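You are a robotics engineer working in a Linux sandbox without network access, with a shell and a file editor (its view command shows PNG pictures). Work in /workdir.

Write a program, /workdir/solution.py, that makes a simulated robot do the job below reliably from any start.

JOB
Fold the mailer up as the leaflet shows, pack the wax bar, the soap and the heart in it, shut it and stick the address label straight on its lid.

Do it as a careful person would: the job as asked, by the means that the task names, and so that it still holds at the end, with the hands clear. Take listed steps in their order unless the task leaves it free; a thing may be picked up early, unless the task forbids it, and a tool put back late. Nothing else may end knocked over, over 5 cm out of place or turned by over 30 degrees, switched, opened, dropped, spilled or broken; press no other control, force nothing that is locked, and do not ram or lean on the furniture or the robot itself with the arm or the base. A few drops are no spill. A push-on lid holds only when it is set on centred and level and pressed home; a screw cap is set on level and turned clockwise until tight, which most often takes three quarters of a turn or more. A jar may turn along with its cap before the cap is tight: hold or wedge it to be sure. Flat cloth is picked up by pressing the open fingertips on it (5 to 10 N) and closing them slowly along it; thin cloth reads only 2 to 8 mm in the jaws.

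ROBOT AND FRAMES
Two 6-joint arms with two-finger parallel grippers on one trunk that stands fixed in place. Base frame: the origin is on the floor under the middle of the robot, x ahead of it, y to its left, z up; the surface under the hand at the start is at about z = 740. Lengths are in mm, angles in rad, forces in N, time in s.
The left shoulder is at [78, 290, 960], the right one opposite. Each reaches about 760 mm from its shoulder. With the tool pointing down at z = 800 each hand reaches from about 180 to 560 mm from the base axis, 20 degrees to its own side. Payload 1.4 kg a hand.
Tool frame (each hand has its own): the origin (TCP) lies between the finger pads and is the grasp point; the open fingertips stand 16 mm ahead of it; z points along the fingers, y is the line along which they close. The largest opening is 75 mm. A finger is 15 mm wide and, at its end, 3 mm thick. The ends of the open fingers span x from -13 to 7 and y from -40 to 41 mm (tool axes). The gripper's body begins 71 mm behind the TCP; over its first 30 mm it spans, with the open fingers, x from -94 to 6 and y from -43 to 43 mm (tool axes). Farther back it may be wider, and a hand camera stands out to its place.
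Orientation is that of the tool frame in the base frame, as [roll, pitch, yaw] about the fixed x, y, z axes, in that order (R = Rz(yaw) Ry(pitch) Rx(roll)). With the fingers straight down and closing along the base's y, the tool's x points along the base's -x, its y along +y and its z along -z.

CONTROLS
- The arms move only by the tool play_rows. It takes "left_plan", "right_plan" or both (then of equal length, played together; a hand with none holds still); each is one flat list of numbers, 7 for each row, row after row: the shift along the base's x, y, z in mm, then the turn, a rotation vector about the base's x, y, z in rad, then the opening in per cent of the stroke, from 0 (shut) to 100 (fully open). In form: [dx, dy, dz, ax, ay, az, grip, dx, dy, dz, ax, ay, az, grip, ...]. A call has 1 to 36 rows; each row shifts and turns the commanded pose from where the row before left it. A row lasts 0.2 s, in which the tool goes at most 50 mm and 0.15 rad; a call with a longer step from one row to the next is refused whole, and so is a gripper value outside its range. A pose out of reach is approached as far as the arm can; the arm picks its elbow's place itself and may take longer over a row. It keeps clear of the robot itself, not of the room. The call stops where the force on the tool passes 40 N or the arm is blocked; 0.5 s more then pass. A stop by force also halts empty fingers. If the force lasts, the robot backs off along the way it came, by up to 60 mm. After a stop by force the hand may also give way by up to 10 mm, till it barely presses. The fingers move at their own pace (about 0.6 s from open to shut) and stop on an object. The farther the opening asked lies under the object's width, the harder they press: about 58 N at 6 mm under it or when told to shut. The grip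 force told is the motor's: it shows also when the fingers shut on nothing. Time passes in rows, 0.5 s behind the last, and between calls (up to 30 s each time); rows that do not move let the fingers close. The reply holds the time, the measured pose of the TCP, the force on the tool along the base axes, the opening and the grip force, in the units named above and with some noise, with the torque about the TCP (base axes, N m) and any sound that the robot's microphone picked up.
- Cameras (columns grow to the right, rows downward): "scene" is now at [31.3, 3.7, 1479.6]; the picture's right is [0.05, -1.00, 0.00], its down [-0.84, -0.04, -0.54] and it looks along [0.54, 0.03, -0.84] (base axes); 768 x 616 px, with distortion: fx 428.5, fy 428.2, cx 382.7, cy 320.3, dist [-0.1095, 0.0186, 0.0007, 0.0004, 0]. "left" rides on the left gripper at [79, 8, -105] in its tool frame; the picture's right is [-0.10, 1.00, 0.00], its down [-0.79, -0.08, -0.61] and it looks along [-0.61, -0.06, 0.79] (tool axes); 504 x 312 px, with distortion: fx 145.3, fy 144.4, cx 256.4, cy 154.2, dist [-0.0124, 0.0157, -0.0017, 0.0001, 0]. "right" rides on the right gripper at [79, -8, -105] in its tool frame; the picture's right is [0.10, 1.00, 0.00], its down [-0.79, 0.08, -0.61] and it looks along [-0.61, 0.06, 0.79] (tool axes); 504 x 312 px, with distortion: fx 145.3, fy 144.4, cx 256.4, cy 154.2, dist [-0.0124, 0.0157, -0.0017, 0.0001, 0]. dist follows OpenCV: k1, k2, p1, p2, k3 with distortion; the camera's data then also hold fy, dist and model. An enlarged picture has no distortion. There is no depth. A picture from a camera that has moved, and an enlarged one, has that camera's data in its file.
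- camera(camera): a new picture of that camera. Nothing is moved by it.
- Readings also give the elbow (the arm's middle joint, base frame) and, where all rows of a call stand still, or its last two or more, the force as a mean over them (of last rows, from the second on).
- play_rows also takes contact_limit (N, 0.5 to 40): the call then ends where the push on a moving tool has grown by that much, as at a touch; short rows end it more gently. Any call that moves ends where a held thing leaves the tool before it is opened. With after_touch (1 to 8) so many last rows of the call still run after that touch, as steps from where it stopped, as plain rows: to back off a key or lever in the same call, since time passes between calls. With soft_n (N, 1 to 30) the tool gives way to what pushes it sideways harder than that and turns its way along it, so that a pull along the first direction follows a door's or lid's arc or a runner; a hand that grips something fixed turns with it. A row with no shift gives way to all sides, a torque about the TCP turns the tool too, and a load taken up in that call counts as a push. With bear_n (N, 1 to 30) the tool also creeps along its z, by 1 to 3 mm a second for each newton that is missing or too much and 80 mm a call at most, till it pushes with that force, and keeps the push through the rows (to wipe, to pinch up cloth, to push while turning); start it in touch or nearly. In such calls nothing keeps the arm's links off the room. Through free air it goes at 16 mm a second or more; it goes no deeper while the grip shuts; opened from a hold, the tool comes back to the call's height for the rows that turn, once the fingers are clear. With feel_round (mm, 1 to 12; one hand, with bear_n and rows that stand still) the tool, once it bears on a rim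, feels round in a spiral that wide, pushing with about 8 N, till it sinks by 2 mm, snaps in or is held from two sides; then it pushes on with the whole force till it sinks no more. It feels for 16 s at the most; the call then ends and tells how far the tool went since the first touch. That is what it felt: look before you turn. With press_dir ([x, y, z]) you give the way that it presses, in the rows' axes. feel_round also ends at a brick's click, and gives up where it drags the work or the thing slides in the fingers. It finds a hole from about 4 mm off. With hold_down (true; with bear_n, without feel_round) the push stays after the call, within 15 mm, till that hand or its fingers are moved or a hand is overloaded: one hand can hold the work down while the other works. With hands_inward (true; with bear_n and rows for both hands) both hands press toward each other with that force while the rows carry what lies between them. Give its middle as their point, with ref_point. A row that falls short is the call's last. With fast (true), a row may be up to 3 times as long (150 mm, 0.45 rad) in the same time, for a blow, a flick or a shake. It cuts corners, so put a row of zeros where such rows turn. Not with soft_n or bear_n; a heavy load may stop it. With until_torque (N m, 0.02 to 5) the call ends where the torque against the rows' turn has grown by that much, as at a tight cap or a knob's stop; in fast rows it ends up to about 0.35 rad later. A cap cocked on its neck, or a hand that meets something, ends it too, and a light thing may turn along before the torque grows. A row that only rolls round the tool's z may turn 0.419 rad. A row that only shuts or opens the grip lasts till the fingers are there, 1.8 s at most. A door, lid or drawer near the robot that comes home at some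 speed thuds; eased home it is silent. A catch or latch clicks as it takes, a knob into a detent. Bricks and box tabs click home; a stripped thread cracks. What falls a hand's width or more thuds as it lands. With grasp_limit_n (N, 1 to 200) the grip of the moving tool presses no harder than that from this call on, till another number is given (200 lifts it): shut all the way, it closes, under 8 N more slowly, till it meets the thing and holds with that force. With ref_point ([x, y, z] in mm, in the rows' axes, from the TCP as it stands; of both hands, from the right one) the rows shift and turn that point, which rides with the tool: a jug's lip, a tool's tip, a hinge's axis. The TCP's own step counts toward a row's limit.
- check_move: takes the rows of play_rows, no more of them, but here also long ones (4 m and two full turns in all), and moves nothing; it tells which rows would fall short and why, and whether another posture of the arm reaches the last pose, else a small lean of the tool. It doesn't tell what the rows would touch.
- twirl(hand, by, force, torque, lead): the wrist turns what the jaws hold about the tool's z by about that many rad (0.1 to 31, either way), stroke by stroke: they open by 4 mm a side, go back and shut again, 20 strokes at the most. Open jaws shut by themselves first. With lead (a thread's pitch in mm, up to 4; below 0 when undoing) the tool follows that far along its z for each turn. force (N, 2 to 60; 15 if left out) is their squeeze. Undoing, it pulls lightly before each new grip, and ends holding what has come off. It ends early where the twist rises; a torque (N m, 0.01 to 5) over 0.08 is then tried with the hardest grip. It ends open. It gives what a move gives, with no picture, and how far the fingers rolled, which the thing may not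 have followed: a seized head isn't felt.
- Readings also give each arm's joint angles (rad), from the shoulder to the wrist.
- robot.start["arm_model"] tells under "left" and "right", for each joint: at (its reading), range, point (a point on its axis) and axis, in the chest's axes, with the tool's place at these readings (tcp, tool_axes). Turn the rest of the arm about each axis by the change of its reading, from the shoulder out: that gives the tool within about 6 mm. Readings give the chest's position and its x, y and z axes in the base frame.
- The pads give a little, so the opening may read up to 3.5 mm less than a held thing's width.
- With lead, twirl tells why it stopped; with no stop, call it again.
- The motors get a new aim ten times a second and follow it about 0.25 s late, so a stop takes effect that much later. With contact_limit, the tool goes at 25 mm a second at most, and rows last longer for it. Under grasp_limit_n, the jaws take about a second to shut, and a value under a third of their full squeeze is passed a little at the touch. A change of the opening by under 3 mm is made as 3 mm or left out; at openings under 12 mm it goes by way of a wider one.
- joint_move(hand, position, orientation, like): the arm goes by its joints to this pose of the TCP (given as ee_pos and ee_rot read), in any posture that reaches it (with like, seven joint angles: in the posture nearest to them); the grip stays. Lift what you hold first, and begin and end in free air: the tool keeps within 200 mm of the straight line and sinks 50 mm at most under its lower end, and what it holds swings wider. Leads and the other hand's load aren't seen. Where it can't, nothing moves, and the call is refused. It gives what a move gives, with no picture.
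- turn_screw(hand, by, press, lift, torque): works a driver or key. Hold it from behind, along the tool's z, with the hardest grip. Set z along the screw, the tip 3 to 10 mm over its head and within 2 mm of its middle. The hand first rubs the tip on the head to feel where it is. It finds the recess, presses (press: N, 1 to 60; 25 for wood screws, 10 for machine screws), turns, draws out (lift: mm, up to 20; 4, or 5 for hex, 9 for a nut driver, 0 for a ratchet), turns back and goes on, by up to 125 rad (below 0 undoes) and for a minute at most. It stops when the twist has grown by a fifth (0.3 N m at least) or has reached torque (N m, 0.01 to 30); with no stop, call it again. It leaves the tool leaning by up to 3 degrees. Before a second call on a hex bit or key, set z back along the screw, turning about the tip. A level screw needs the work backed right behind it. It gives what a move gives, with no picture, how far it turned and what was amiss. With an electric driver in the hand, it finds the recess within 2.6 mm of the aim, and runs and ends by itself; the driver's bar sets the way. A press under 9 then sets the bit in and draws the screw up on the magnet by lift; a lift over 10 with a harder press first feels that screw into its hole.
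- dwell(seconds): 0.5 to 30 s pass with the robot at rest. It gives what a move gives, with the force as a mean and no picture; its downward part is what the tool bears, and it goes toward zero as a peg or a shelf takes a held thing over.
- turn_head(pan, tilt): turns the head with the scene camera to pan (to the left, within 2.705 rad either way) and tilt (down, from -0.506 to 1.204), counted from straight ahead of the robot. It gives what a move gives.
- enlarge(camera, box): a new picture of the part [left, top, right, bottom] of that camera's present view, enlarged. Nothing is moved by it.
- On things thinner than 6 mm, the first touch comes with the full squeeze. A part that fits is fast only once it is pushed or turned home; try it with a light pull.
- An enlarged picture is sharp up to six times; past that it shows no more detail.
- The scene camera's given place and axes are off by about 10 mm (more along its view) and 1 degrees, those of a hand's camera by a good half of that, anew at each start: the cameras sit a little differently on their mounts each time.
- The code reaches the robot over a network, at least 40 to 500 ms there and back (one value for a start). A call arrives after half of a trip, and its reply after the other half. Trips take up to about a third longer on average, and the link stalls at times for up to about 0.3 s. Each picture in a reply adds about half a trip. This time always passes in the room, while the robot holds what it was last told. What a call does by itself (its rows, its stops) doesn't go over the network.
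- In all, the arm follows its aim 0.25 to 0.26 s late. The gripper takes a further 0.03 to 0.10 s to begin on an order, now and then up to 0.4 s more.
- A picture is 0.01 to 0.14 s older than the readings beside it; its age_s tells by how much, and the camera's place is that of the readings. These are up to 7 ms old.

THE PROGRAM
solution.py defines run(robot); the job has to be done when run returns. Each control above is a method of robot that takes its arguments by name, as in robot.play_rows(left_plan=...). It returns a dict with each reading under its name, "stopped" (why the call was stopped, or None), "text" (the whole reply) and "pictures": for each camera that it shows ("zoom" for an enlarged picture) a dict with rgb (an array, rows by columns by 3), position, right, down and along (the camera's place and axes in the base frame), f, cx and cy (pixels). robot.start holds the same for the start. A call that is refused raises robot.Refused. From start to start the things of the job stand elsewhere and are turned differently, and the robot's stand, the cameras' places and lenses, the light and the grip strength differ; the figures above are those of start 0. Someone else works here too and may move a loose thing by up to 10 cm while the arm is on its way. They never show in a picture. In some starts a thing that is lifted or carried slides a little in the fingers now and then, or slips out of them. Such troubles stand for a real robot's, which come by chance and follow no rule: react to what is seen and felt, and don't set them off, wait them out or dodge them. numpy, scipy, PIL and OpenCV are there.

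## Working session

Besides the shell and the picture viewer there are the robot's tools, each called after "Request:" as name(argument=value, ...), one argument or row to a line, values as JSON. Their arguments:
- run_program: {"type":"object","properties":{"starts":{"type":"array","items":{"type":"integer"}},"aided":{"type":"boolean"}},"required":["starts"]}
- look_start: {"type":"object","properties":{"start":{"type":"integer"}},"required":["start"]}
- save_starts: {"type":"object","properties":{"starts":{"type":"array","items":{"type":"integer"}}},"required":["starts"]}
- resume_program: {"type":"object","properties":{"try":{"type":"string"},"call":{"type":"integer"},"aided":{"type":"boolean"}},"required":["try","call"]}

Start 0 reads:
time_s: 0.0
left_ee_pos: [301.7, 144.1, 989.5]
left_ee_rot: [3.138, 0.004, 3.14]
left_force: [0.0, -0.4, 0.4]
left_ft_torque: [0.0, 0.04, 0.01]
left_grip_width: 75.1
left_gripper_force: 0.0
left_joint angles: [0.501, 0.202, 0.0, 1.562, 1.374, 1.574, 0.499]
left_elbow: [124.1, 265.0, 1218.9]
right_ee_pos: [273.6, -444.9, 993.7]
right_ee_rot: [-3.126, 0.0, 3.138]
right_force: [-1.1, -0.7, 0.3]
right_ft_torque: [0.02, -0.02, 0.03]
right_grip_width: 75.1
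right_gripper_force: 0.0
right_joint angles: [-0.504, 0.082, 0.0, 1.686, 1.367, 1.585, -0.503]
right_elbow: [95.9, -320.1, 1223.1]
chest position: [-0.0, -0.1, 960.0]
chest axes: [[1.0, -0.0002, 0.0], [0.0002, 1.0, 0.0], [0.0, 0.0, 1.0]]
head pan, tilt: [0.049, 1.005]
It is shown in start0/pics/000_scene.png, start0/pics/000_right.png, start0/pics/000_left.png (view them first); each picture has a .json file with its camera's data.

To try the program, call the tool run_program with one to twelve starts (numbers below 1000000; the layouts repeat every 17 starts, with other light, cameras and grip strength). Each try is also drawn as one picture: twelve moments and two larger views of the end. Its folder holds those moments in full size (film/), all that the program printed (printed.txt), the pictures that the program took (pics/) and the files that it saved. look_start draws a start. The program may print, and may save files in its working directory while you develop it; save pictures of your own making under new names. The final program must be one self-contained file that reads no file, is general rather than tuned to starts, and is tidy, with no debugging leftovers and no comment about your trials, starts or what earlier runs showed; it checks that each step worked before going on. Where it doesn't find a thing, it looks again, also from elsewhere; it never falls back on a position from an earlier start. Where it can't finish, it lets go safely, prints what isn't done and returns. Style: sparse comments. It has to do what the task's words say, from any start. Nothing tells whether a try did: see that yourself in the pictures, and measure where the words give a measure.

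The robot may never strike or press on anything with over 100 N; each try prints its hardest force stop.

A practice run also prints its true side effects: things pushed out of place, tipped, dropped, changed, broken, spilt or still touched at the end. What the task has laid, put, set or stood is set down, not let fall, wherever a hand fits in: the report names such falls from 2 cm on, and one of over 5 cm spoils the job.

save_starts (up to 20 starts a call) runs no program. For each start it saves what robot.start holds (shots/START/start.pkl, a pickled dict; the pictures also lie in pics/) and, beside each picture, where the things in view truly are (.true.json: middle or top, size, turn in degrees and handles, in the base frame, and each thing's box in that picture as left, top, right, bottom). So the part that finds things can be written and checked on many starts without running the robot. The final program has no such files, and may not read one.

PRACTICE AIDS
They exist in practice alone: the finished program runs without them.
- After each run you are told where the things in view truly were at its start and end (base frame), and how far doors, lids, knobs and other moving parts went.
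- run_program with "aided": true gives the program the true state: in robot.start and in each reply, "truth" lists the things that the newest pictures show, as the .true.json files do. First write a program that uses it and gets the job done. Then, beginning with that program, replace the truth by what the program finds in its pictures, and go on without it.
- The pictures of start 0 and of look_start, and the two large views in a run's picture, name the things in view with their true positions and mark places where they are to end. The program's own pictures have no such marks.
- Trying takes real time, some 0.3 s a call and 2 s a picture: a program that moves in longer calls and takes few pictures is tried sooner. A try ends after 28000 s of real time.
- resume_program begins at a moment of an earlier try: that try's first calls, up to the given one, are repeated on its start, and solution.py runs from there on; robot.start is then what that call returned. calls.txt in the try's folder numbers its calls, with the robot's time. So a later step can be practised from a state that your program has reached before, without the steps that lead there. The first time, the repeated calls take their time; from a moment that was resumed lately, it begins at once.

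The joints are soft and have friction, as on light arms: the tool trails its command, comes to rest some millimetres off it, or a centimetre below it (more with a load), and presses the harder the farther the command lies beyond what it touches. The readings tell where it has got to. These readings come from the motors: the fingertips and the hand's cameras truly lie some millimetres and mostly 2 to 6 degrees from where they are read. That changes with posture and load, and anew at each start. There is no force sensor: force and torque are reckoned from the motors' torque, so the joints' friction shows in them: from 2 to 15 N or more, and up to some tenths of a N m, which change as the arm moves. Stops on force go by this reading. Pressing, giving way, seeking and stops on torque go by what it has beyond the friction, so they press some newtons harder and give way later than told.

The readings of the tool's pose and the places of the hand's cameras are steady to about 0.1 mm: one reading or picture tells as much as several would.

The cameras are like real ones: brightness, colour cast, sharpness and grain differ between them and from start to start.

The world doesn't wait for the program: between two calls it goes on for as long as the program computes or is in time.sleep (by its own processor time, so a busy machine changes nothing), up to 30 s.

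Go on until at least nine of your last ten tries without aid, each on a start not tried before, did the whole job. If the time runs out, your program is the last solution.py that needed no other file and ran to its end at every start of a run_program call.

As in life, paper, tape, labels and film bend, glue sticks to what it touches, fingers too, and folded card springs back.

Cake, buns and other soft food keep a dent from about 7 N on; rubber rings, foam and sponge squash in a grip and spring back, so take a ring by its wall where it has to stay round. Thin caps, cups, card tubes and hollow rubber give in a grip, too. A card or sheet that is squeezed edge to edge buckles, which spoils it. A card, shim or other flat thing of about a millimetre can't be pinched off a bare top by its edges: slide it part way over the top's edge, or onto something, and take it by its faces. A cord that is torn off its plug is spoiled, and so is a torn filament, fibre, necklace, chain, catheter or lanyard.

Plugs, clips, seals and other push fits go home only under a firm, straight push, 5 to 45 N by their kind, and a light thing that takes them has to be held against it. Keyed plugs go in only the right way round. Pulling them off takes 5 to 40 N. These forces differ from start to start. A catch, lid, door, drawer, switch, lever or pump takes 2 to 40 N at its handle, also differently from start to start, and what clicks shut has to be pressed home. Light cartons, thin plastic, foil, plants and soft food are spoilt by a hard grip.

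```bash
cd /workdir; ls -laR . | head -50; cat start0/pics/*.json; nproc; free -g; python3 -V
```

```text
.:
total 16
drwxr-xr-x  4 agent agent 4096 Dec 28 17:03 .
drwxr-xr-x 22 root  root  4096 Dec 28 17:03 ..
drwxr-xr-x  2 agent agent 4096 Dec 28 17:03 pics
drwxr-xr-x  3 agent agent 4096 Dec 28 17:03 start0

./pics:
total 8
drwxr-xr-x 2 agent agent 4096 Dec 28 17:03 .
drwxr-xr-x 4 agent agent 4096 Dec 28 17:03 ..

./start0:
total 12
drwxr-xr-x 3 agent agent 4096 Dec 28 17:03 .
drwxr-xr-x 4 agent agent 4096 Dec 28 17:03 ..
drwxr-xr-x 2 agent agent 4096 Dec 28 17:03 pics

./start0/pics:
total 988
drwxr-xr-x 2 agent agent   4096 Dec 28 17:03 .
drwxr-xr-x 3 agent agent   4096 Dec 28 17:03 ..
-rw-r--r-- 1 agent agent    275 Jan  1  1970 000_left.json
-rw-r--r-- 1 agent agent 231557 Jan  1  1970 000_left.png
-rw-r--r-- 1 agent agent    276 Jan  1  1970 000_right.json
-rw-r--r-- 1 agent agent 215161 Jan  1  1970 000_right.png
-rw-r--r-- 1 agent agent    270 Jan  1  1970 000_scene.json
-rw-r--r-- 1 agent agent 537651 Jan  1  1970 000_scene.png
{"position": [222.6, 150.9, 1094.3], "right": [0.0977, 0.9952, 0.0017], "down": [0.7846, -0.0781, 0.6151], "along": [0.6122, -0.0588, -0.7884], "f": 145.3, "cx": 256.4, "cy": 154.2, "fy": 144.4, "dist": [-0.0124, 0.0157, -0.0017, 0.0001, 0], "model": "radial", "age_s": 0.04}{"position": [193.8, -450.1, 1099.4], "right": [-0.0957, 0.9953, -0.0176], "down": [0.7868, 0.0865, 0.6112], "along": [0.6098, 0.0447, -0.7913], "f": 145.3, "cx": 256.4, "cy": 154.2, "fy": 144.4, "dist": [-0.0124, 0.0157, -0.0017, 0.0001, 0], "model": "radial", "age_s": 0.04}{"position": [31.3, 3.7, 1479.6], "right": [0.0485, -0.9988, 0.0], "down": [-0.8433, -0.0409, -0.5359], "along": [0.5352, 0.026, -0.8443], "f": 428.5, "cx": 382.7, "cy": 320.3, "fy": 428.2, "dist":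 [-0.1095, 0.0186, 0.0007, 0.0004, 0], "model": "radial", "age_s": 0.035}2
               total        used        free      shared  buff/cache   available
Mem:               3           0           3           0           0           3
Swap:              0           0           0
Python 3.13.15
```

View /workdir/start0/pics/000_scene.png

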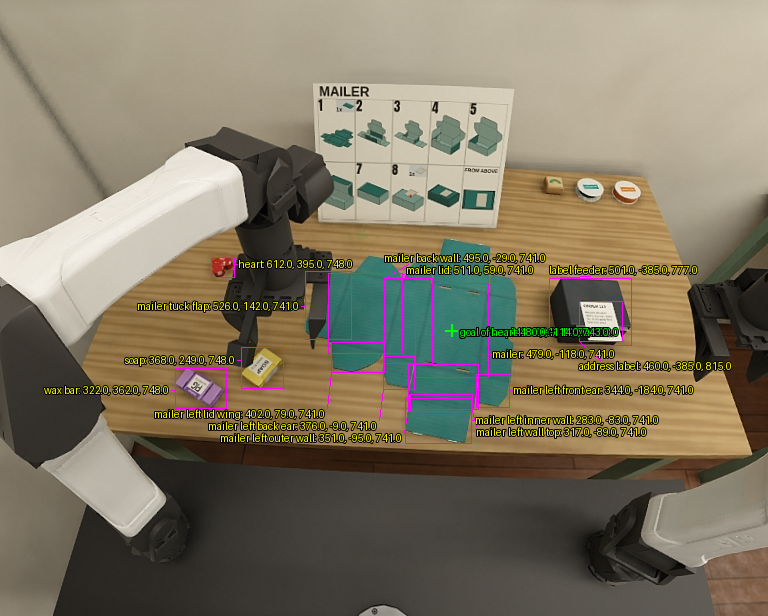

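View /workdir/start0/pics/000_right.png

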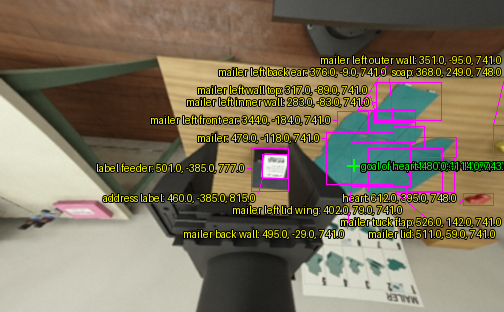

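View /workdir/start0/pics/000_left.png

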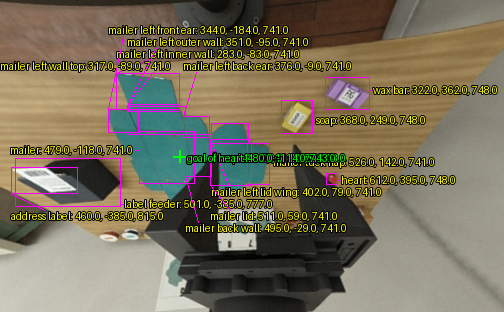

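Request:
save_starts(
  starts=[0,1,2,3,4,5,6,7,8,9,10,11,12,13,14,15,16],
)

```text
shots/0: start.pkl, pics/000_scene.true.json, pics/000_right.true.json, pics/000_left.true.json
shots/1: start.pkl, pics/000_scene.true.json, pics/000_right.true.json, pics/000_left.true.json
shots/2: start.pkl, pics/000_scene.true.json, pics/000_right.true.json, pics/000_left.true.json
shots/3: start.pkl, pics/000_scene.true.json, pics/000_right.true.json, pics/000_left.true.json
shots/4: start.pkl, pics/000_scene.true.json, pics/000_right.true.json, pics/000_left.true.json
shots/5: start.pkl, pics/000_scene.true.json, pics/000_right.true.json, pics/000_left.true.json
shots/6: start.pkl, pics/000_scene.true.json, pics/000_right.true.json, pics/000_left.true.json
shots/7: start.pkl, pics/000_scene.true.json, pics/000_right.true.json, pics/000_left.true.json
shots/8: start.pkl, pics/000_scene.true.json, pics/000_right.true.json, pics/000_left.true.json
shots/9: start.pkl, pics/000_scene.true.json, pics/000_right.true.json, pics/000_left.true.json
shots/10: start.pkl, pics/000_scene.true.json, pics/000_right.true.json, pics/000_left.true.json
shots/11: start.pkl, pics/000_scene.true.json, pics/000_right.true.json, pics/000_left.true.json
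shots/12: start.pkl, pics/000_scene.true.json, pics/000_right.true.json, pics/000_left.true.json
shots/13: start.pkl, pics/000_scene.true.json, pics/000_right.true.json, pics/000_left.true.json
shots/14: start.pkl, pics/000_scene.true.json, pics/000_right.true.json, pics/000_left.true.json
shots/15: start.pkl, pics/000_scene.true.json, pics/000_right.true.json, pics/000_left.true.json
shots/16: start.pkl, pics/000_scene.true.json, pics/000_right.true.json, pics/000_left.true.json
```

```bash
cd /workdir; ls -R shots/0; python3 -c "
import json
for t in json.load(open('shots/0/pics/000_scene.true.json')) if isinstance(json.load(open('shots/0/pics/000_scene.true.json')),list) else json.load(open('shots/0/pics/000_scene.true.json')).items(): print(t)
import pickle
s=pickle.load(open('shots/0/start.pkl','rb'))
for k,v in s.items():
    if k!='pictures': print(k,':',v)
    else:
        for c,p in v.items(): print(c,{a:(b if a!='rgb' else b.shape) for a,b in p.items()})
"; pip list 2>/dev/null
```

```text
shots/0:
pics
start.pkl

shots/0/pics:
000_left.json
000_left.png
000_left.true.json
000_right.json
000_right.png
000_right.true.json
000_scene.json
000_scene.png
000_scene.true.json
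('time_s', 0.0)
('things', [{'name': 'mailer', 'centre': [479.0, -118.0, 741.0], 'size': [196.0, 118.0, 3.0], 'yaw': -10.0, 'tilt': 0, 'foot_top_z': [740.0, 743.0], 'box': [415, 283, 488, 377]}, {'name': 'wax bar', 'centre': [322.0, 362.0, 748.0], 'size': [90.0, 41.0, 16.0], 'yaw': 64.0, 'tilt': 0, 'foot_top_z': [740.0, 756.0], 'box': [175, 368, 226, 408]}, {'name': 'mailer inside', 'top': [480.0, -114.0, 743.0], 'size': [152.0, 91.0], 'yaw': -10.0}, {'name': 'soap', 'centre': [368.0, 249.0, 748.0], 'size': [68.0, 47.0, 16.0], 'yaw': 149.0, 'tilt': 0, 'foot_top_z': [740.0, 756.0], 'box': [241, 347, 283, 388]}, {'name': 'heart', 'centre': [612.0, 395.0, 748.0], 'size': [51.0, 46.0, 16.0], 'yaw': 148.0, 'tilt': 0, 'foot_top_z': [740.0, 756.0], 'box': [211, 257, 234, 277]}, {'name': 'address label', 'centre': [460.0, -385.0, 815.0], 'size': [64.0, 84.0, 0.0], 'yaw': -90.0, 'tilt': 0, 'foot_top_z': [814.0, 816.0], 'box': [579, 301, 622, 341]}, {'name': 'mailer left lid wing', 'centre': [402.0, 79.0, 741.0], 'handles': [[382.0, 95.0, 741.0]], 'moves': 'turns', 'axis': [0.18, 0.98, 0.0], 'pivot': [425.0, 72.0, 741.0], 'now': 0.0, 'shut_open': [90.0, 0.0], 'box': [331, 342, 384, 372]}, {'name': 'mailer left back ear', 'centre': [376.0, -9.0, 741.0], 'handles': [[354.0, -9.0, 741.0]], 'moves': 'turns', 'axis': [0.18, 0.98, 0.0], 'pivot': [402.0, -11.0, 741.0], 'now': 0.0, 'shut_open': [90.0, 0.0], 'box': [383, 356, 414, 389]}, {'name': 'label feeder', 'centre': [501.0, -385.0, 777.0], 'size': [120.0, 118.0, 75.0], 'yaw': -90.0, 'tilt': 0, 'foot_top_z': [740.0, 815.0], 'box': [549, 278, 631, 345]}, {'name': 'mailer tuck flap', 'centre': [526.0, 142.0, 741.0], 'handles': [[529.0, 162.0, 741.0]], 'moves': 'turns', 'axis': [0.98, -0.18, 0.0], 'pivot': [521.0, 115.0, 741.0], 'now': -0.0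, 'shut_open': [90.0, 0.0], 'box': [305, 271, 351, 339]}, {'name': 'mailer lid', 'centre': [511.0, 59.0, 741.0], 'moves': 'turns', 'axis': [0.98, -0.18, 0.0], 'pivot': [501.0, 2.0, 741.0], 'now': -0.0, 'shut_open': [90.0, 0.0], 'box': [328, 273, 402, 353]}, {'name': 'mailer left inner wall', 'centre': [283.0, -83.0, 741.0], 'handles': [[260.0, -79.0, 741.0]], 'moves': 'turns', 'axis': [0.18, 0.98, 0.0], 'pivot': [314.0, -88.0, 741.0], 'now': 0.0, 'shut_open': [90.0, 0.0], 'box': [405, 398, 471, 443]}, {'name': 'mailer left wall top', 'centre': [317.0, -89.0, 741.0], 'moves': 'turns', 'axis': [0.18, 0.98, 0.0], 'pivot': [320.0, -90.0, 741.0], 'now': 0.0, 'shut_open': [90.0, 0.0], 'box': [410, 394, 472, 411]}, {'name': 'mailer left outer wall', 'centre': [351.0, -95.0, 741.0], 'moves': 'turns', 'axis': [0.18, 0.98, 0.0], 'pivot': [382.0, -101.0, 741.0], 'now': -0.0, 'shut_open': [90.0, 0.0], 'box': [408, 364, 478, 409]}, {'name': 'mailer back wall', 'centre': [495.0, -29.0, 741.0], 'moves': 'turns', 'axis': [0.98, -0.18, 0.0], 'pivot': [489.0, -60.0, 741.0], 'now': -0.0, 'shut_open': [90.0, 0.0], 'box': [384, 278, 432, 363]}, {'name': 'mailer left front ear', 'centre': [344.0, -184.0, 741.0], 'handles': [[324.0, -177.0, 741.0]], 'moves': 'turns', 'axis': [0.18, 0.98, 0.0], 'pivot': [369.0, -191.0, 741.0], 'now': -0.0, 'shut_open': [90.0, 0.0], 'box': [476, 374, 509, 407]}])
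stopped : None
text : time_s: 0.0
left_ee_pos: [301.7, 144.1, 989.5]
left_ee_rot: [3.138, 0.004, 3.14]
left_force: [0.0, -0.4, 0.4]
left_ft_torque: [0.0, 0.04, 0.01]
left_grip_width: 75.1
left_gripper_force: 0.0
left_joint angles: [0.501, 0.202, 0.0, 1.562, 1.374, 1.574, 0.499]
left_elbow: [124.1, 265.0, 1218.9]
right_ee_pos: [273.6, -444.9, 993.7]
right_ee_rot: [-3.126, 0.0, 3.138]
right_force: [-1.1, -0.7, 0.3]
right_ft_torque: [0.02, -0.02, 0.03]
right_grip_width: 75.1
right_gripper_force: 0.0
right_joint angles: [-0.504, 0.082, 0.0, 1.686, 1.367, 1.585, -0.503]
right_elbow: [95.9, -320.1, 1223.1]
chest position: [-0.0, -0.1, 960.0]
chest axes: [[1.0, -0.0002, 0.0], [0.0002, 1.0, 0.0], [0.0, 0.0, 1.0]]
head pan, tilt: [0.049, 1.005]
time_s : 0.0
left_ee_pos : [301.7, 144.1, 989.5]
left_ee_rot : [3.138, 0.004, 3.14]
left_force : [0.0, -0.4, 0.4]
left_ft_torque : [0.0, 0.04, 0.01]
left_grip_width : 75.1
left_gripper_force : 0.0
left_joint angles : [0.501, 0.202, 0.0, 1.562, 1.374, 1.574, 0.499]
left_elbow : [124.1, 265.0, 1218.9]
right_ee_pos : [273.6, -444.9, 993.7]
right_ee_rot : [-3.126, 0.0, 3.138]
right_force : [-1.1, -0.7, 0.3]
right_ft_torque : [0.02, -0.02, 0.03]
right_grip_width : 75.1
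right_gripper_force : 0.0
right_joint angles : [-0.504, 0.082, 0.0, 1.686, 1.367, 1.585, -0.503]
right_elbow : [95.9, -320.1, 1223.1]
chest position : [-0.0, -0.1, 960.0]
chest axes : [[1.0, -0.0002, 0.0], [0.0002, 1.0, 0.0], [0.0, 0.0, 1.0]]
head pan, tilt : [0.049, 1.005]
scene {'position': array([  31.3,    3.7, 1479.6]), 'right': array([ 0.0485, -0.9988,  0.    ]), 'down': array([-0.8433, -0.0409, -0.5359]), 'along': array([ 0.5352,  0.026 , -0.8443]), 'f': 428.5, 'cx': 382.7, 'cy': 320.3, 'fy': 428.2, 'dist': array([-0.1095,  0.0186,  0.0007,  0.0004,  0.    ]), 'model': 'radial', 'age_s': 0.035, 'rgb': (616, 768, 3)}
right {'position': array([ 193.8, -450.1, 1099.4]), 'right': array([-0.0957,  0.9953, -0.0176]), 'down': array([0.7868, 0.0865, 0.6112]), 'along': array([ 0.6098,  0.0447, -0.7913]), 'f': 145.3, 'cx': 256.4, 'cy': 154.2, 'fy': 144.4, 'dist': array([-0.0124,  0.0157, -0.0017,  0.0001,  0.    ]), 'model': 'radial', 'age_s': 0.04, 'rgb': (312, 504, 3)}
left {'position': array([ 222.6,  150.9, 1094.3]), 'right': array([0.0977, 0.9952, 0.0017]), 'down': array([ 0.7846, -0.0781,  0.6151]), 'along': array([ 0.6122, -0.0588, -0.7884]), 'f': 145.3, 'cx': 256.4, 'cy': 154.2, 'fy': 144.4, 'dist': array([-0.0124,  0.0157, -0.0017,  0.0001,  0.    ]), 'model': 'radial', 'age_s': 0.04, 'rgb': (312, 504, 3)}
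arm_model : {'left': {'at': [0.50091, 0.20316, 0.0, 1.56242, 1.37427, 1.57481, 0.49986], 'range': [[-2.58309, 3.01942], [-1.53589, 2.05949], [0.0, 0.0], [0.03491, 3.05433], [-1.53589, 1.53589], [0.03491, 3.10669], [-2.05949, 2.05949]], 'point': [[60.0, 300.0, -40.9], [77.5, 290.4, 0.0], [77.5, 290.4, 0.0], [124.3, 264.8, 258.6], [345.3, 143.8, 270.0], [380.0, 124.8, 196.1], [345.5, 143.8, 160.7]], 'axis': [[0.0, 0.0, -1.0], [0.4802, 0.8771, 0.0], [0.0, 0.0, 0.0], [0.4802, 0.8771, 0.0], [0.4802, 0.8771, 0.0], [0.8771, -0.4802, 0.0017], [-0.0034, -0.0027, 1.0]], 'slides': [False, False, False, False, False, False, False], 'tcp': [302.0, 144.2, 29.6], 'tool_axes': [[-1.0, 0.001, -0.0034], [0.001, 1.0, 0.0027], [0.0034, 0.0027, -1.0]]}, 'right': {'at': [-0.5044, 0.08168, 0.0, 1.68546, 1.36624, 1.58493, -0.50213], 'range': [[-2.58309, 3.01942], [-1.53589, 2.05949], [0.0, 0.0], [0.03491, 3.05433], [-1.53589, 1.53589], [0.03491, 3.10669], [-2.05949, 2.05949]], 'point': [[60.0, -300.0, -40.9], [77.5, -309.6, 0.0], [77.5, -309.6, 0.0], [96.4, -320.1, 263.1], [317.0, -441.9, 274.1], [352.1, -461.3, 200.5], [317.5, -442.8, 164.8]], 'axis': [[0.0, 0.0, 1.0], [0.4833, 0.8754, 0.0], [0.0, 0.0, 0.0], [0.4833, 0.8754, 0.0], [0.4833, 0.8754, 0.0], [-0.8754, 0.4833, -0.0081], [0.0002, -0.0164, -0.9999]], 'slides': [False, False, False, False, False, False, False], 'tcp': [273.6, -444.8, 33.8], 'tool_axes': [[-1.0, 0.0024, -0.0003], [0.0024, 0.9999, -0.0164], [0.0002, -0.0164, -0.9999]]}}
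```

```bash
cd /workdir; python3 -c "
import json
for i in range(17):
    T={}
    for c in ['left','right','scene']:
        for t in json.load(open(f'shots/{i}/pics/000_{c}.true.json'))['things']: T[t['name']]=t
    print(i)
    for n in ['mailer','mailer inside','wax bar','soap','heart','address label','label feeder']:
        t=T.get(n)
        if t: print('   ',n,t.get('centre',t.get('top')),t['size'],t['yaw'])
    print('   ',[n for n in T if n not in ['mailer','mailer inside','wax bar','soap','heart','address label','label feeder']])
"
python3 -c "
from PIL import Image
ims=[Image.open(f'/workdir/shots/{i}/pics/000_scene.png') for i in range(17)]
for k in range(0,17,6):
    W=Image.new('RGB',(768*3,616*2))
    for j,im in enumerate(ims[k:k+6]): W.paste(im,(768*(j%3),616*(j//3)))
    W.save(f'/workdir/pics/m{k}.png')
"
```

```text
0
    mailer [479.0, -118.0, 741.0] [196.0, 118.0, 3.0] -10.0
    mailer inside [480.0, -114.0, 743.0] [152.0, 91.0] -10.0
    wax bar [322.0, 362.0, 748.0] [90.0, 41.0, 16.0] 64.0
    soap [368.0, 249.0, 748.0] [68.0, 47.0, 16.0] 149.0
    heart [612.0, 395.0, 748.0] [51.0, 46.0, 16.0] 148.0
    address label [460.0, -385.0, 815.0] [64.0, 84.0, 0.0] -90.0
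    label feeder [501.0, -385.0, 777.0] [120.0, 118.0, 75.0] -90.0
    ['mailer left lid wing', 'mailer left back ear', 'mailer tuck flap', 'mailer lid', 'mailer left inner wall', 'mailer left wall top', 'mailer left outer wall', 'mailer back wall', 'mailer left front ear']
1
    mailer [442.0, -37.0, 741.0] [196.0, 118.0, 3.0] 147.0
    mailer inside [440.0, -41.0, 743.0] [152.0, 91.0] 147.0
    wax bar [554.0, 331.0, 748.0] [90.0, 41.0, 16.0] -63.0
    soap [393.0, 353.0, 748.0] [68.0, 47.0, 16.0] 103.0
    heart [680.0, 166.0, 748.0] [51.0, 46.0, 16.0] -176.0
    address label [445.0, -344.0, 815.0] [64.0, 84.0, 0.0] -123.0
    ['mailer right lid wing', 'mailer right back ear', 'mailer lid', 'mailer back wall', 'mailer right outer wall', 'mailer right wall top', 'mailer tuck flap', 'mailer right inner wall', 'mailer left lid wing', 'mailer right front ear']
2
    mailer [341.0, -151.0, 741.0] [196.0, 118.0, 3.0] -111.0
    mailer inside [344.0, -153.0, 743.0] [152.0, 91.0] -111.0
    wax bar [430.0, 287.0, 748.0] [90.0, 41.0, 16.0] 74.0
    soap [629.0, 174.0, 748.0] [68.0, 47.0, 16.0] 175.0
    heart [536.0, 133.0, 748.0] [51.0, 46.0, 16.0] -67.0
    address label [305.0, -453.0, 815.0] [64.0, 84.0, 0.0] -78.0
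    ['mailer back wall', 'mailer right outer wall', 'mailer right back ear', 'mailer front wall', 'mailer right wall top', 'mailer right front ear', 'mailer right inner wall', 'mailer left outer wall', 'mailer lid', 'mailer left back ear']
3
    mailer [431.0, -85.0, 741.0] [196.0, 118.0, 3.0] -134.0
    mailer inside [434.0, -88.0, 743.0] [152.0, 91.0] -134.0
    wax bar [366.0, 154.0, 748.0] [90.0, 41.0, 16.0] -45.0
    soap [351.0, 308.0, 748.0] [68.0, 47.0, 16.0] 121.0
    heart [606.0, 190.0, 748.0] [51.0, 46.0, 16.0] 165.0
    address label [513.0, -461.0, 815.0] [64.0, 84.0, 0.0] -53.0
    ['mailer right front ear', 'mailer right outer wall', 'mailer right wall top', 'mailer right inner wall', 'mailer left front ear', 'mailer front wall', 'mailer right back ear', 'mailer back wall', 'mailer left outer wall', 'mailer left wall top']
4
    mailer [386.0, -65.0, 741.0] [196.0, 118.0, 3.0] -15.0
    mailer inside [387.0, -61.0, 743.0] [152.0, 91.0] -15.0
    wax bar [228.0, 450.0, 748.0] [90.0, 41.0, 16.0] -87.0
    soap [506.0, 306.0, 748.0] [68.0, 47.0, 16.0] 0.0
    heart [272.0, 283.0, 748.0] [51.0, 46.0, 16.0] 176.0
    address label [385.0, -379.0, 815.0] [64.0, 84.0, 0.0] -63.0
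    ['mailer front wall', 'mailer left lid wing', 'mailer left front ear', 'mailer left outer wall', 'mailer tuck flap', 'mailer left wall top', 'mailer lid', 'mailer back wall', 'mailer left inner wall', 'mailer left back ear']
5
    mailer [488.0, -163.0, 741.0] [196.0, 118.0, 3.0] -131.0
    mailer inside [491.0, -166.0, 743.0] [152.0, 91.0] -131.0
    wax bar [506.0, 145.0, 748.0] [90.0, 41.0, 16.0] 171.0
    soap [401.0, 175.0, 748.0] [68.0, 47.0, 16.0] 46.0
    heart [485.0, 307.0, 748.0] [51.0, 46.0, 16.0] 180.0
    address label [353.0, -499.0, 815.0] [64.0, 84.0, 0.0] -85.0
    label feeder [394.0, -495.0, 777.0] [120.0, 118.0, 75.0] -85.0
    ['mailer right front ear', 'mailer right wall top', 'mailer right outer wall', 'mailer right inner wall', 'mailer front wall', 'mailer right back ear', 'mailer back wall', 'mailer right lid wing', 'mailer left front ear']
6
    mailer [511.0, -165.0, 741.0] [196.0, 118.0, 3.0] -28.0
    mailer inside [512.0, -161.0, 743.0] [152.0, 91.0] -28.0
    wax bar [430.0, 254.0, 748.0] [90.0, 41.0, 16.0] -119.0
    soap [452.0, 426.0, 748.0] [68.0, 47.0, 16.0] 150.0
    heart [585.0, 244.0, 748.0] [51.0, 46.0, 16.0] 115.0
    address label [503.0, -386.0, 815.0] [64.0, 84.0, 0.0] -93.0
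    label feeder [544.0, -389.0, 777.0] [120.0, 118.0, 75.0] -93.0
    ['mailer left front ear', 'mailer front wall', 'mailer left lid wing', 'mailer left inner wall', 'mailer left back ear', 'mailer left wall top', 'mailer left outer wall', 'mailer right front ear', 'mailer lid']
7
    mailer [342.0, -128.0, 741.0] [196.0, 118.0, 3.0] -85.0
    mailer inside [346.0, -127.0, 743.0] [152.0, 91.0] -85.0
    wax bar [244.0, 293.0, 748.0] [90.0, 41.0, 16.0] -137.0
    soap [425.0, 130.0, 748.0] [68.0, 47.0, 16.0] -104.0
    heart [386.0, 315.0, 748.0] [51.0, 46.0, 16.0] 47.0
    address label [440.0, -376.0, 815.0] [64.0, 84.0, 0.0] -116.0
    ['mailer front wall', 'mailer back wall', 'mailer right front ear', 'mailer right outer wall', 'mailer left front ear', 'mailer left outer wall', 'mailer left inner wall', 'mailer left wall top', 'mailer right wall top', 'mailer right back ear']
8
    mailer [425.0, 112.0, 741.0] [196.0, 118.0, 3.0] 169.0
    mailer inside [424.0, 108.0, 743.0] [152.0, 91.0] 169.0
    wax bar [229.0, 258.0, 748.0] [90.0, 41.0, 16.0] 154.0
    soap [326.0, 401.0, 748.0] [68.0, 47.0, 16.0] 155.0
    heart [485.0, 354.0, 748.0] [51.0, 46.0, 16.0] 171.0
    address label [312.0, -362.0, 815.0] [64.0, 84.0, 0.0] -90.0
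    ['mailer right lid wing', 'mailer right back ear', 'mailer lid', 'mailer back wall', 'mailer tuck flap', 'mailer right outer wall', 'mailer right wall top', 'mailer right inner wall', 'mailer right front ear', 'mailer left lid wing']
9
    mailer [396.0, -48.0, 741.0] [196.0, 118.0, 3.0] -78.0
    mailer inside [400.0, -48.0, 743.0] [152.0, 91.0] -78.0
    wax bar [411.0, 388.0, 748.0] [90.0, 41.0, 16.0] -70.0
    soap [561.0, 380.0, 748.0] [68.0, 47.0, 16.0] -51.0
    heart [442.0, 232.0, 748.0] [51.0, 46.0, 16.0] -10.0
    address label [577.0, -362.0, 815.0] [64.0, 84.0, 0.0] -81.0
    ['mailer left inner wall', 'mailer left wall top', 'mailer left outer wall', 'mailer left front ear', 'mailer left back ear', 'mailer right inner wall', 'mailer right front ear', 'mailer left lid wing', 'mailer right wall top', 'mailer right outer wall']
10
    mailer [456.0, -146.0, 741.0] [196.0, 118.0, 3.0] 42.0
    mailer inside [453.0, -143.0, 743.0] [152.0, 91.0] 42.0
    wax bar [503.0, 406.0, 748.0] [90.0, 41.0, 16.0] -159.0
    soap [525.0, 119.0, 748.0] [68.0, 47.0, 16.0] -34.0
    heart [564.0, 238.0, 748.0] [51.0, 46.0, 16.0] -161.0
    address label [437.0, -408.0, 815.0] [64.0, 84.0, 0.0] -79.0
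    label feeder [477.0, -400.0, 777.0] [120.0, 118.0, 75.0] -79.0
    ['mailer left inner wall', 'mailer left front ear', 'mailer left wall top', 'mailer left outer wall', 'mailer left back ear', 'mailer front wall']
11
    mailer [442.0, -164.0, 741.0] [196.0, 118.0, 3.0] -46.0
    mailer inside [445.0, -162.0, 743.0] [152.0, 91.0] -46.0
    wax bar [390.0, 103.0, 748.0] [90.0, 41.0, 16.0] -86.0
    soap [401.0, 226.0, 748.0] [68.0, 47.0, 16.0] -3.0
    heart [596.0, 194.0, 748.0] [51.0, 46.0, 16.0] 133.0
    address label [353.0, -448.0, 815.0] [64.0, 84.0, 0.0] -78.0
    ['mailer front wall', 'mailer left front ear', 'mailer left outer wall', 'mailer left inner wall', 'mailer left wall top', 'mailer left back ear', 'mailer right front ear', 'mailer back wall', 'mailer left lid wing', 'mailer right outer wall']
12
    mailer [423.0, 71.0, 741.0] [196.0, 118.0, 3.0] -116.0
    mailer inside [426.0, 70.0, 743.0] [152.0, 91.0] -116.0
    wax bar [403.0, 400.0, 748.0] [90.0, 41.0, 16.0] 97.0
    soap [519.0, 449.0, 748.0] [68.0, 47.0, 16.0] 68.0
    heart [590.0, 315.0, 748.0] [51.0, 46.0, 16.0] -78.0
    address label [386.0, -350.0, 815.0] [64.0, 84.0, 0.0] -126.0
    ['mailer right front ear', 'mailer right wall top', 'mailer right inner wall', 'mailer right outer wall', 'mailer front wall', 'mailer right back ear', 'mailer back wall', 'mailer right lid wing', 'mailer left front ear', 'mailer lid']
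13
    mailer [370.0, -96.0, 741.0] [196.0, 118.0, 3.0] -71.0
    mailer inside [374.0, -95.0, 743.0] [152.0, 91.0] -71.0
    wax bar [414.0, 265.0, 748.0] [90.0, 41.0, 16.0] -58.0
    soap [477.0, 155.0, 748.0] [68.0, 47.0, 16.0] 21.0
    heart [550.0, 289.0, 748.0] [51.0, 46.0, 16.0] 126.0
    address label [563.0, -370.0, 815.0] [64.0, 84.0, 0.0] -72.0
    ['mailer front wall', 'mailer right front ear', 'mailer right outer wall', 'mailer left front ear', 'mailer right wall top', 'mailer left outer wall', 'mailer back wall', 'mailer right inner wall', 'mailer right back ear', 'mailer left wall top']
14
    mailer [510.0, -172.0, 741.0] [196.0, 118.0, 3.0] 26.0
    mailer inside [508.0, -168.0, 743.0] [152.0, 91.0] 26.0
    wax bar [442.0, 260.0, 748.0] [90.0, 41.0, 16.0] -36.0
    soap [588.0, 295.0, 748.0] [68.0, 47.0, 16.0] -150.0
    heart [567.0, 209.0, 748.0] [51.0, 46.0, 16.0] -13.0
    address label [600.0, -397.0, 815.0] [64.0, 84.0, 0.0] -56.0
    label feeder [635.0, -374.0, 777.0] [120.0, 118.0, 75.0] -56.0
    ['mailer left front ear', 'mailer left inner wall', 'mailer left wall top', 'mailer left outer wall', 'mailer front wall', 'mailer left back ear']
15
    mailer [478.0, -89.0, 741.0] [196.0, 118.0, 3.0] -35.0
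    mailer inside [481.0, -86.0, 743.0] [152.0, 91.0] -35.0
    wax bar [375.0, 274.0, 748.0] [90.0, 41.0, 16.0] 34.0
    soap [558.0, 378.0, 748.0] [68.0, 47.0, 16.0] 45.0
    heart [648.0, 253.0, 748.0] [51.0, 46.0, 16.0] 164.0
    address label [412.0, -370.0, 815.0] [64.0, 84.0, 0.0] -126.0
    ['mailer left front ear', 'mailer left outer wall', 'mailer left wall top', 'mailer front wall', 'mailer left inner wall', 'mailer left back ear', 'mailer back wall', 'mailer left lid wing', 'mailer right front ear', 'mailer right outer wall']
16
    mailer [440.0, -240.0, 741.0] [196.0, 118.0, 3.0] 32.0
    mailer inside [438.0, -236.0, 743.0] [152.0, 91.0] 32.0
    wax bar [362.0, 147.0, 748.0] [90.0, 41.0, 16.0] -152.0
    soap [234.0, 158.0, 748.0] [68.0, 47.0, 16.0] 97.0
    heart [501.0, 98.0, 748.0] [51.0, 46.0, 16.0] -107.0
    address label [459.0, -469.0, 815.0] [64.0, 84.0, 0.0] -84.0
    ['mailer tuck flap', 'mailer lid', 'mailer right lid wing', 'mailer left lid wing', 'mailer left back ear', 'mailer back wall', 'mailer left outer wall', 'mailer left wall top', 'mailer left inner wall', 'mailer right back ear']
```

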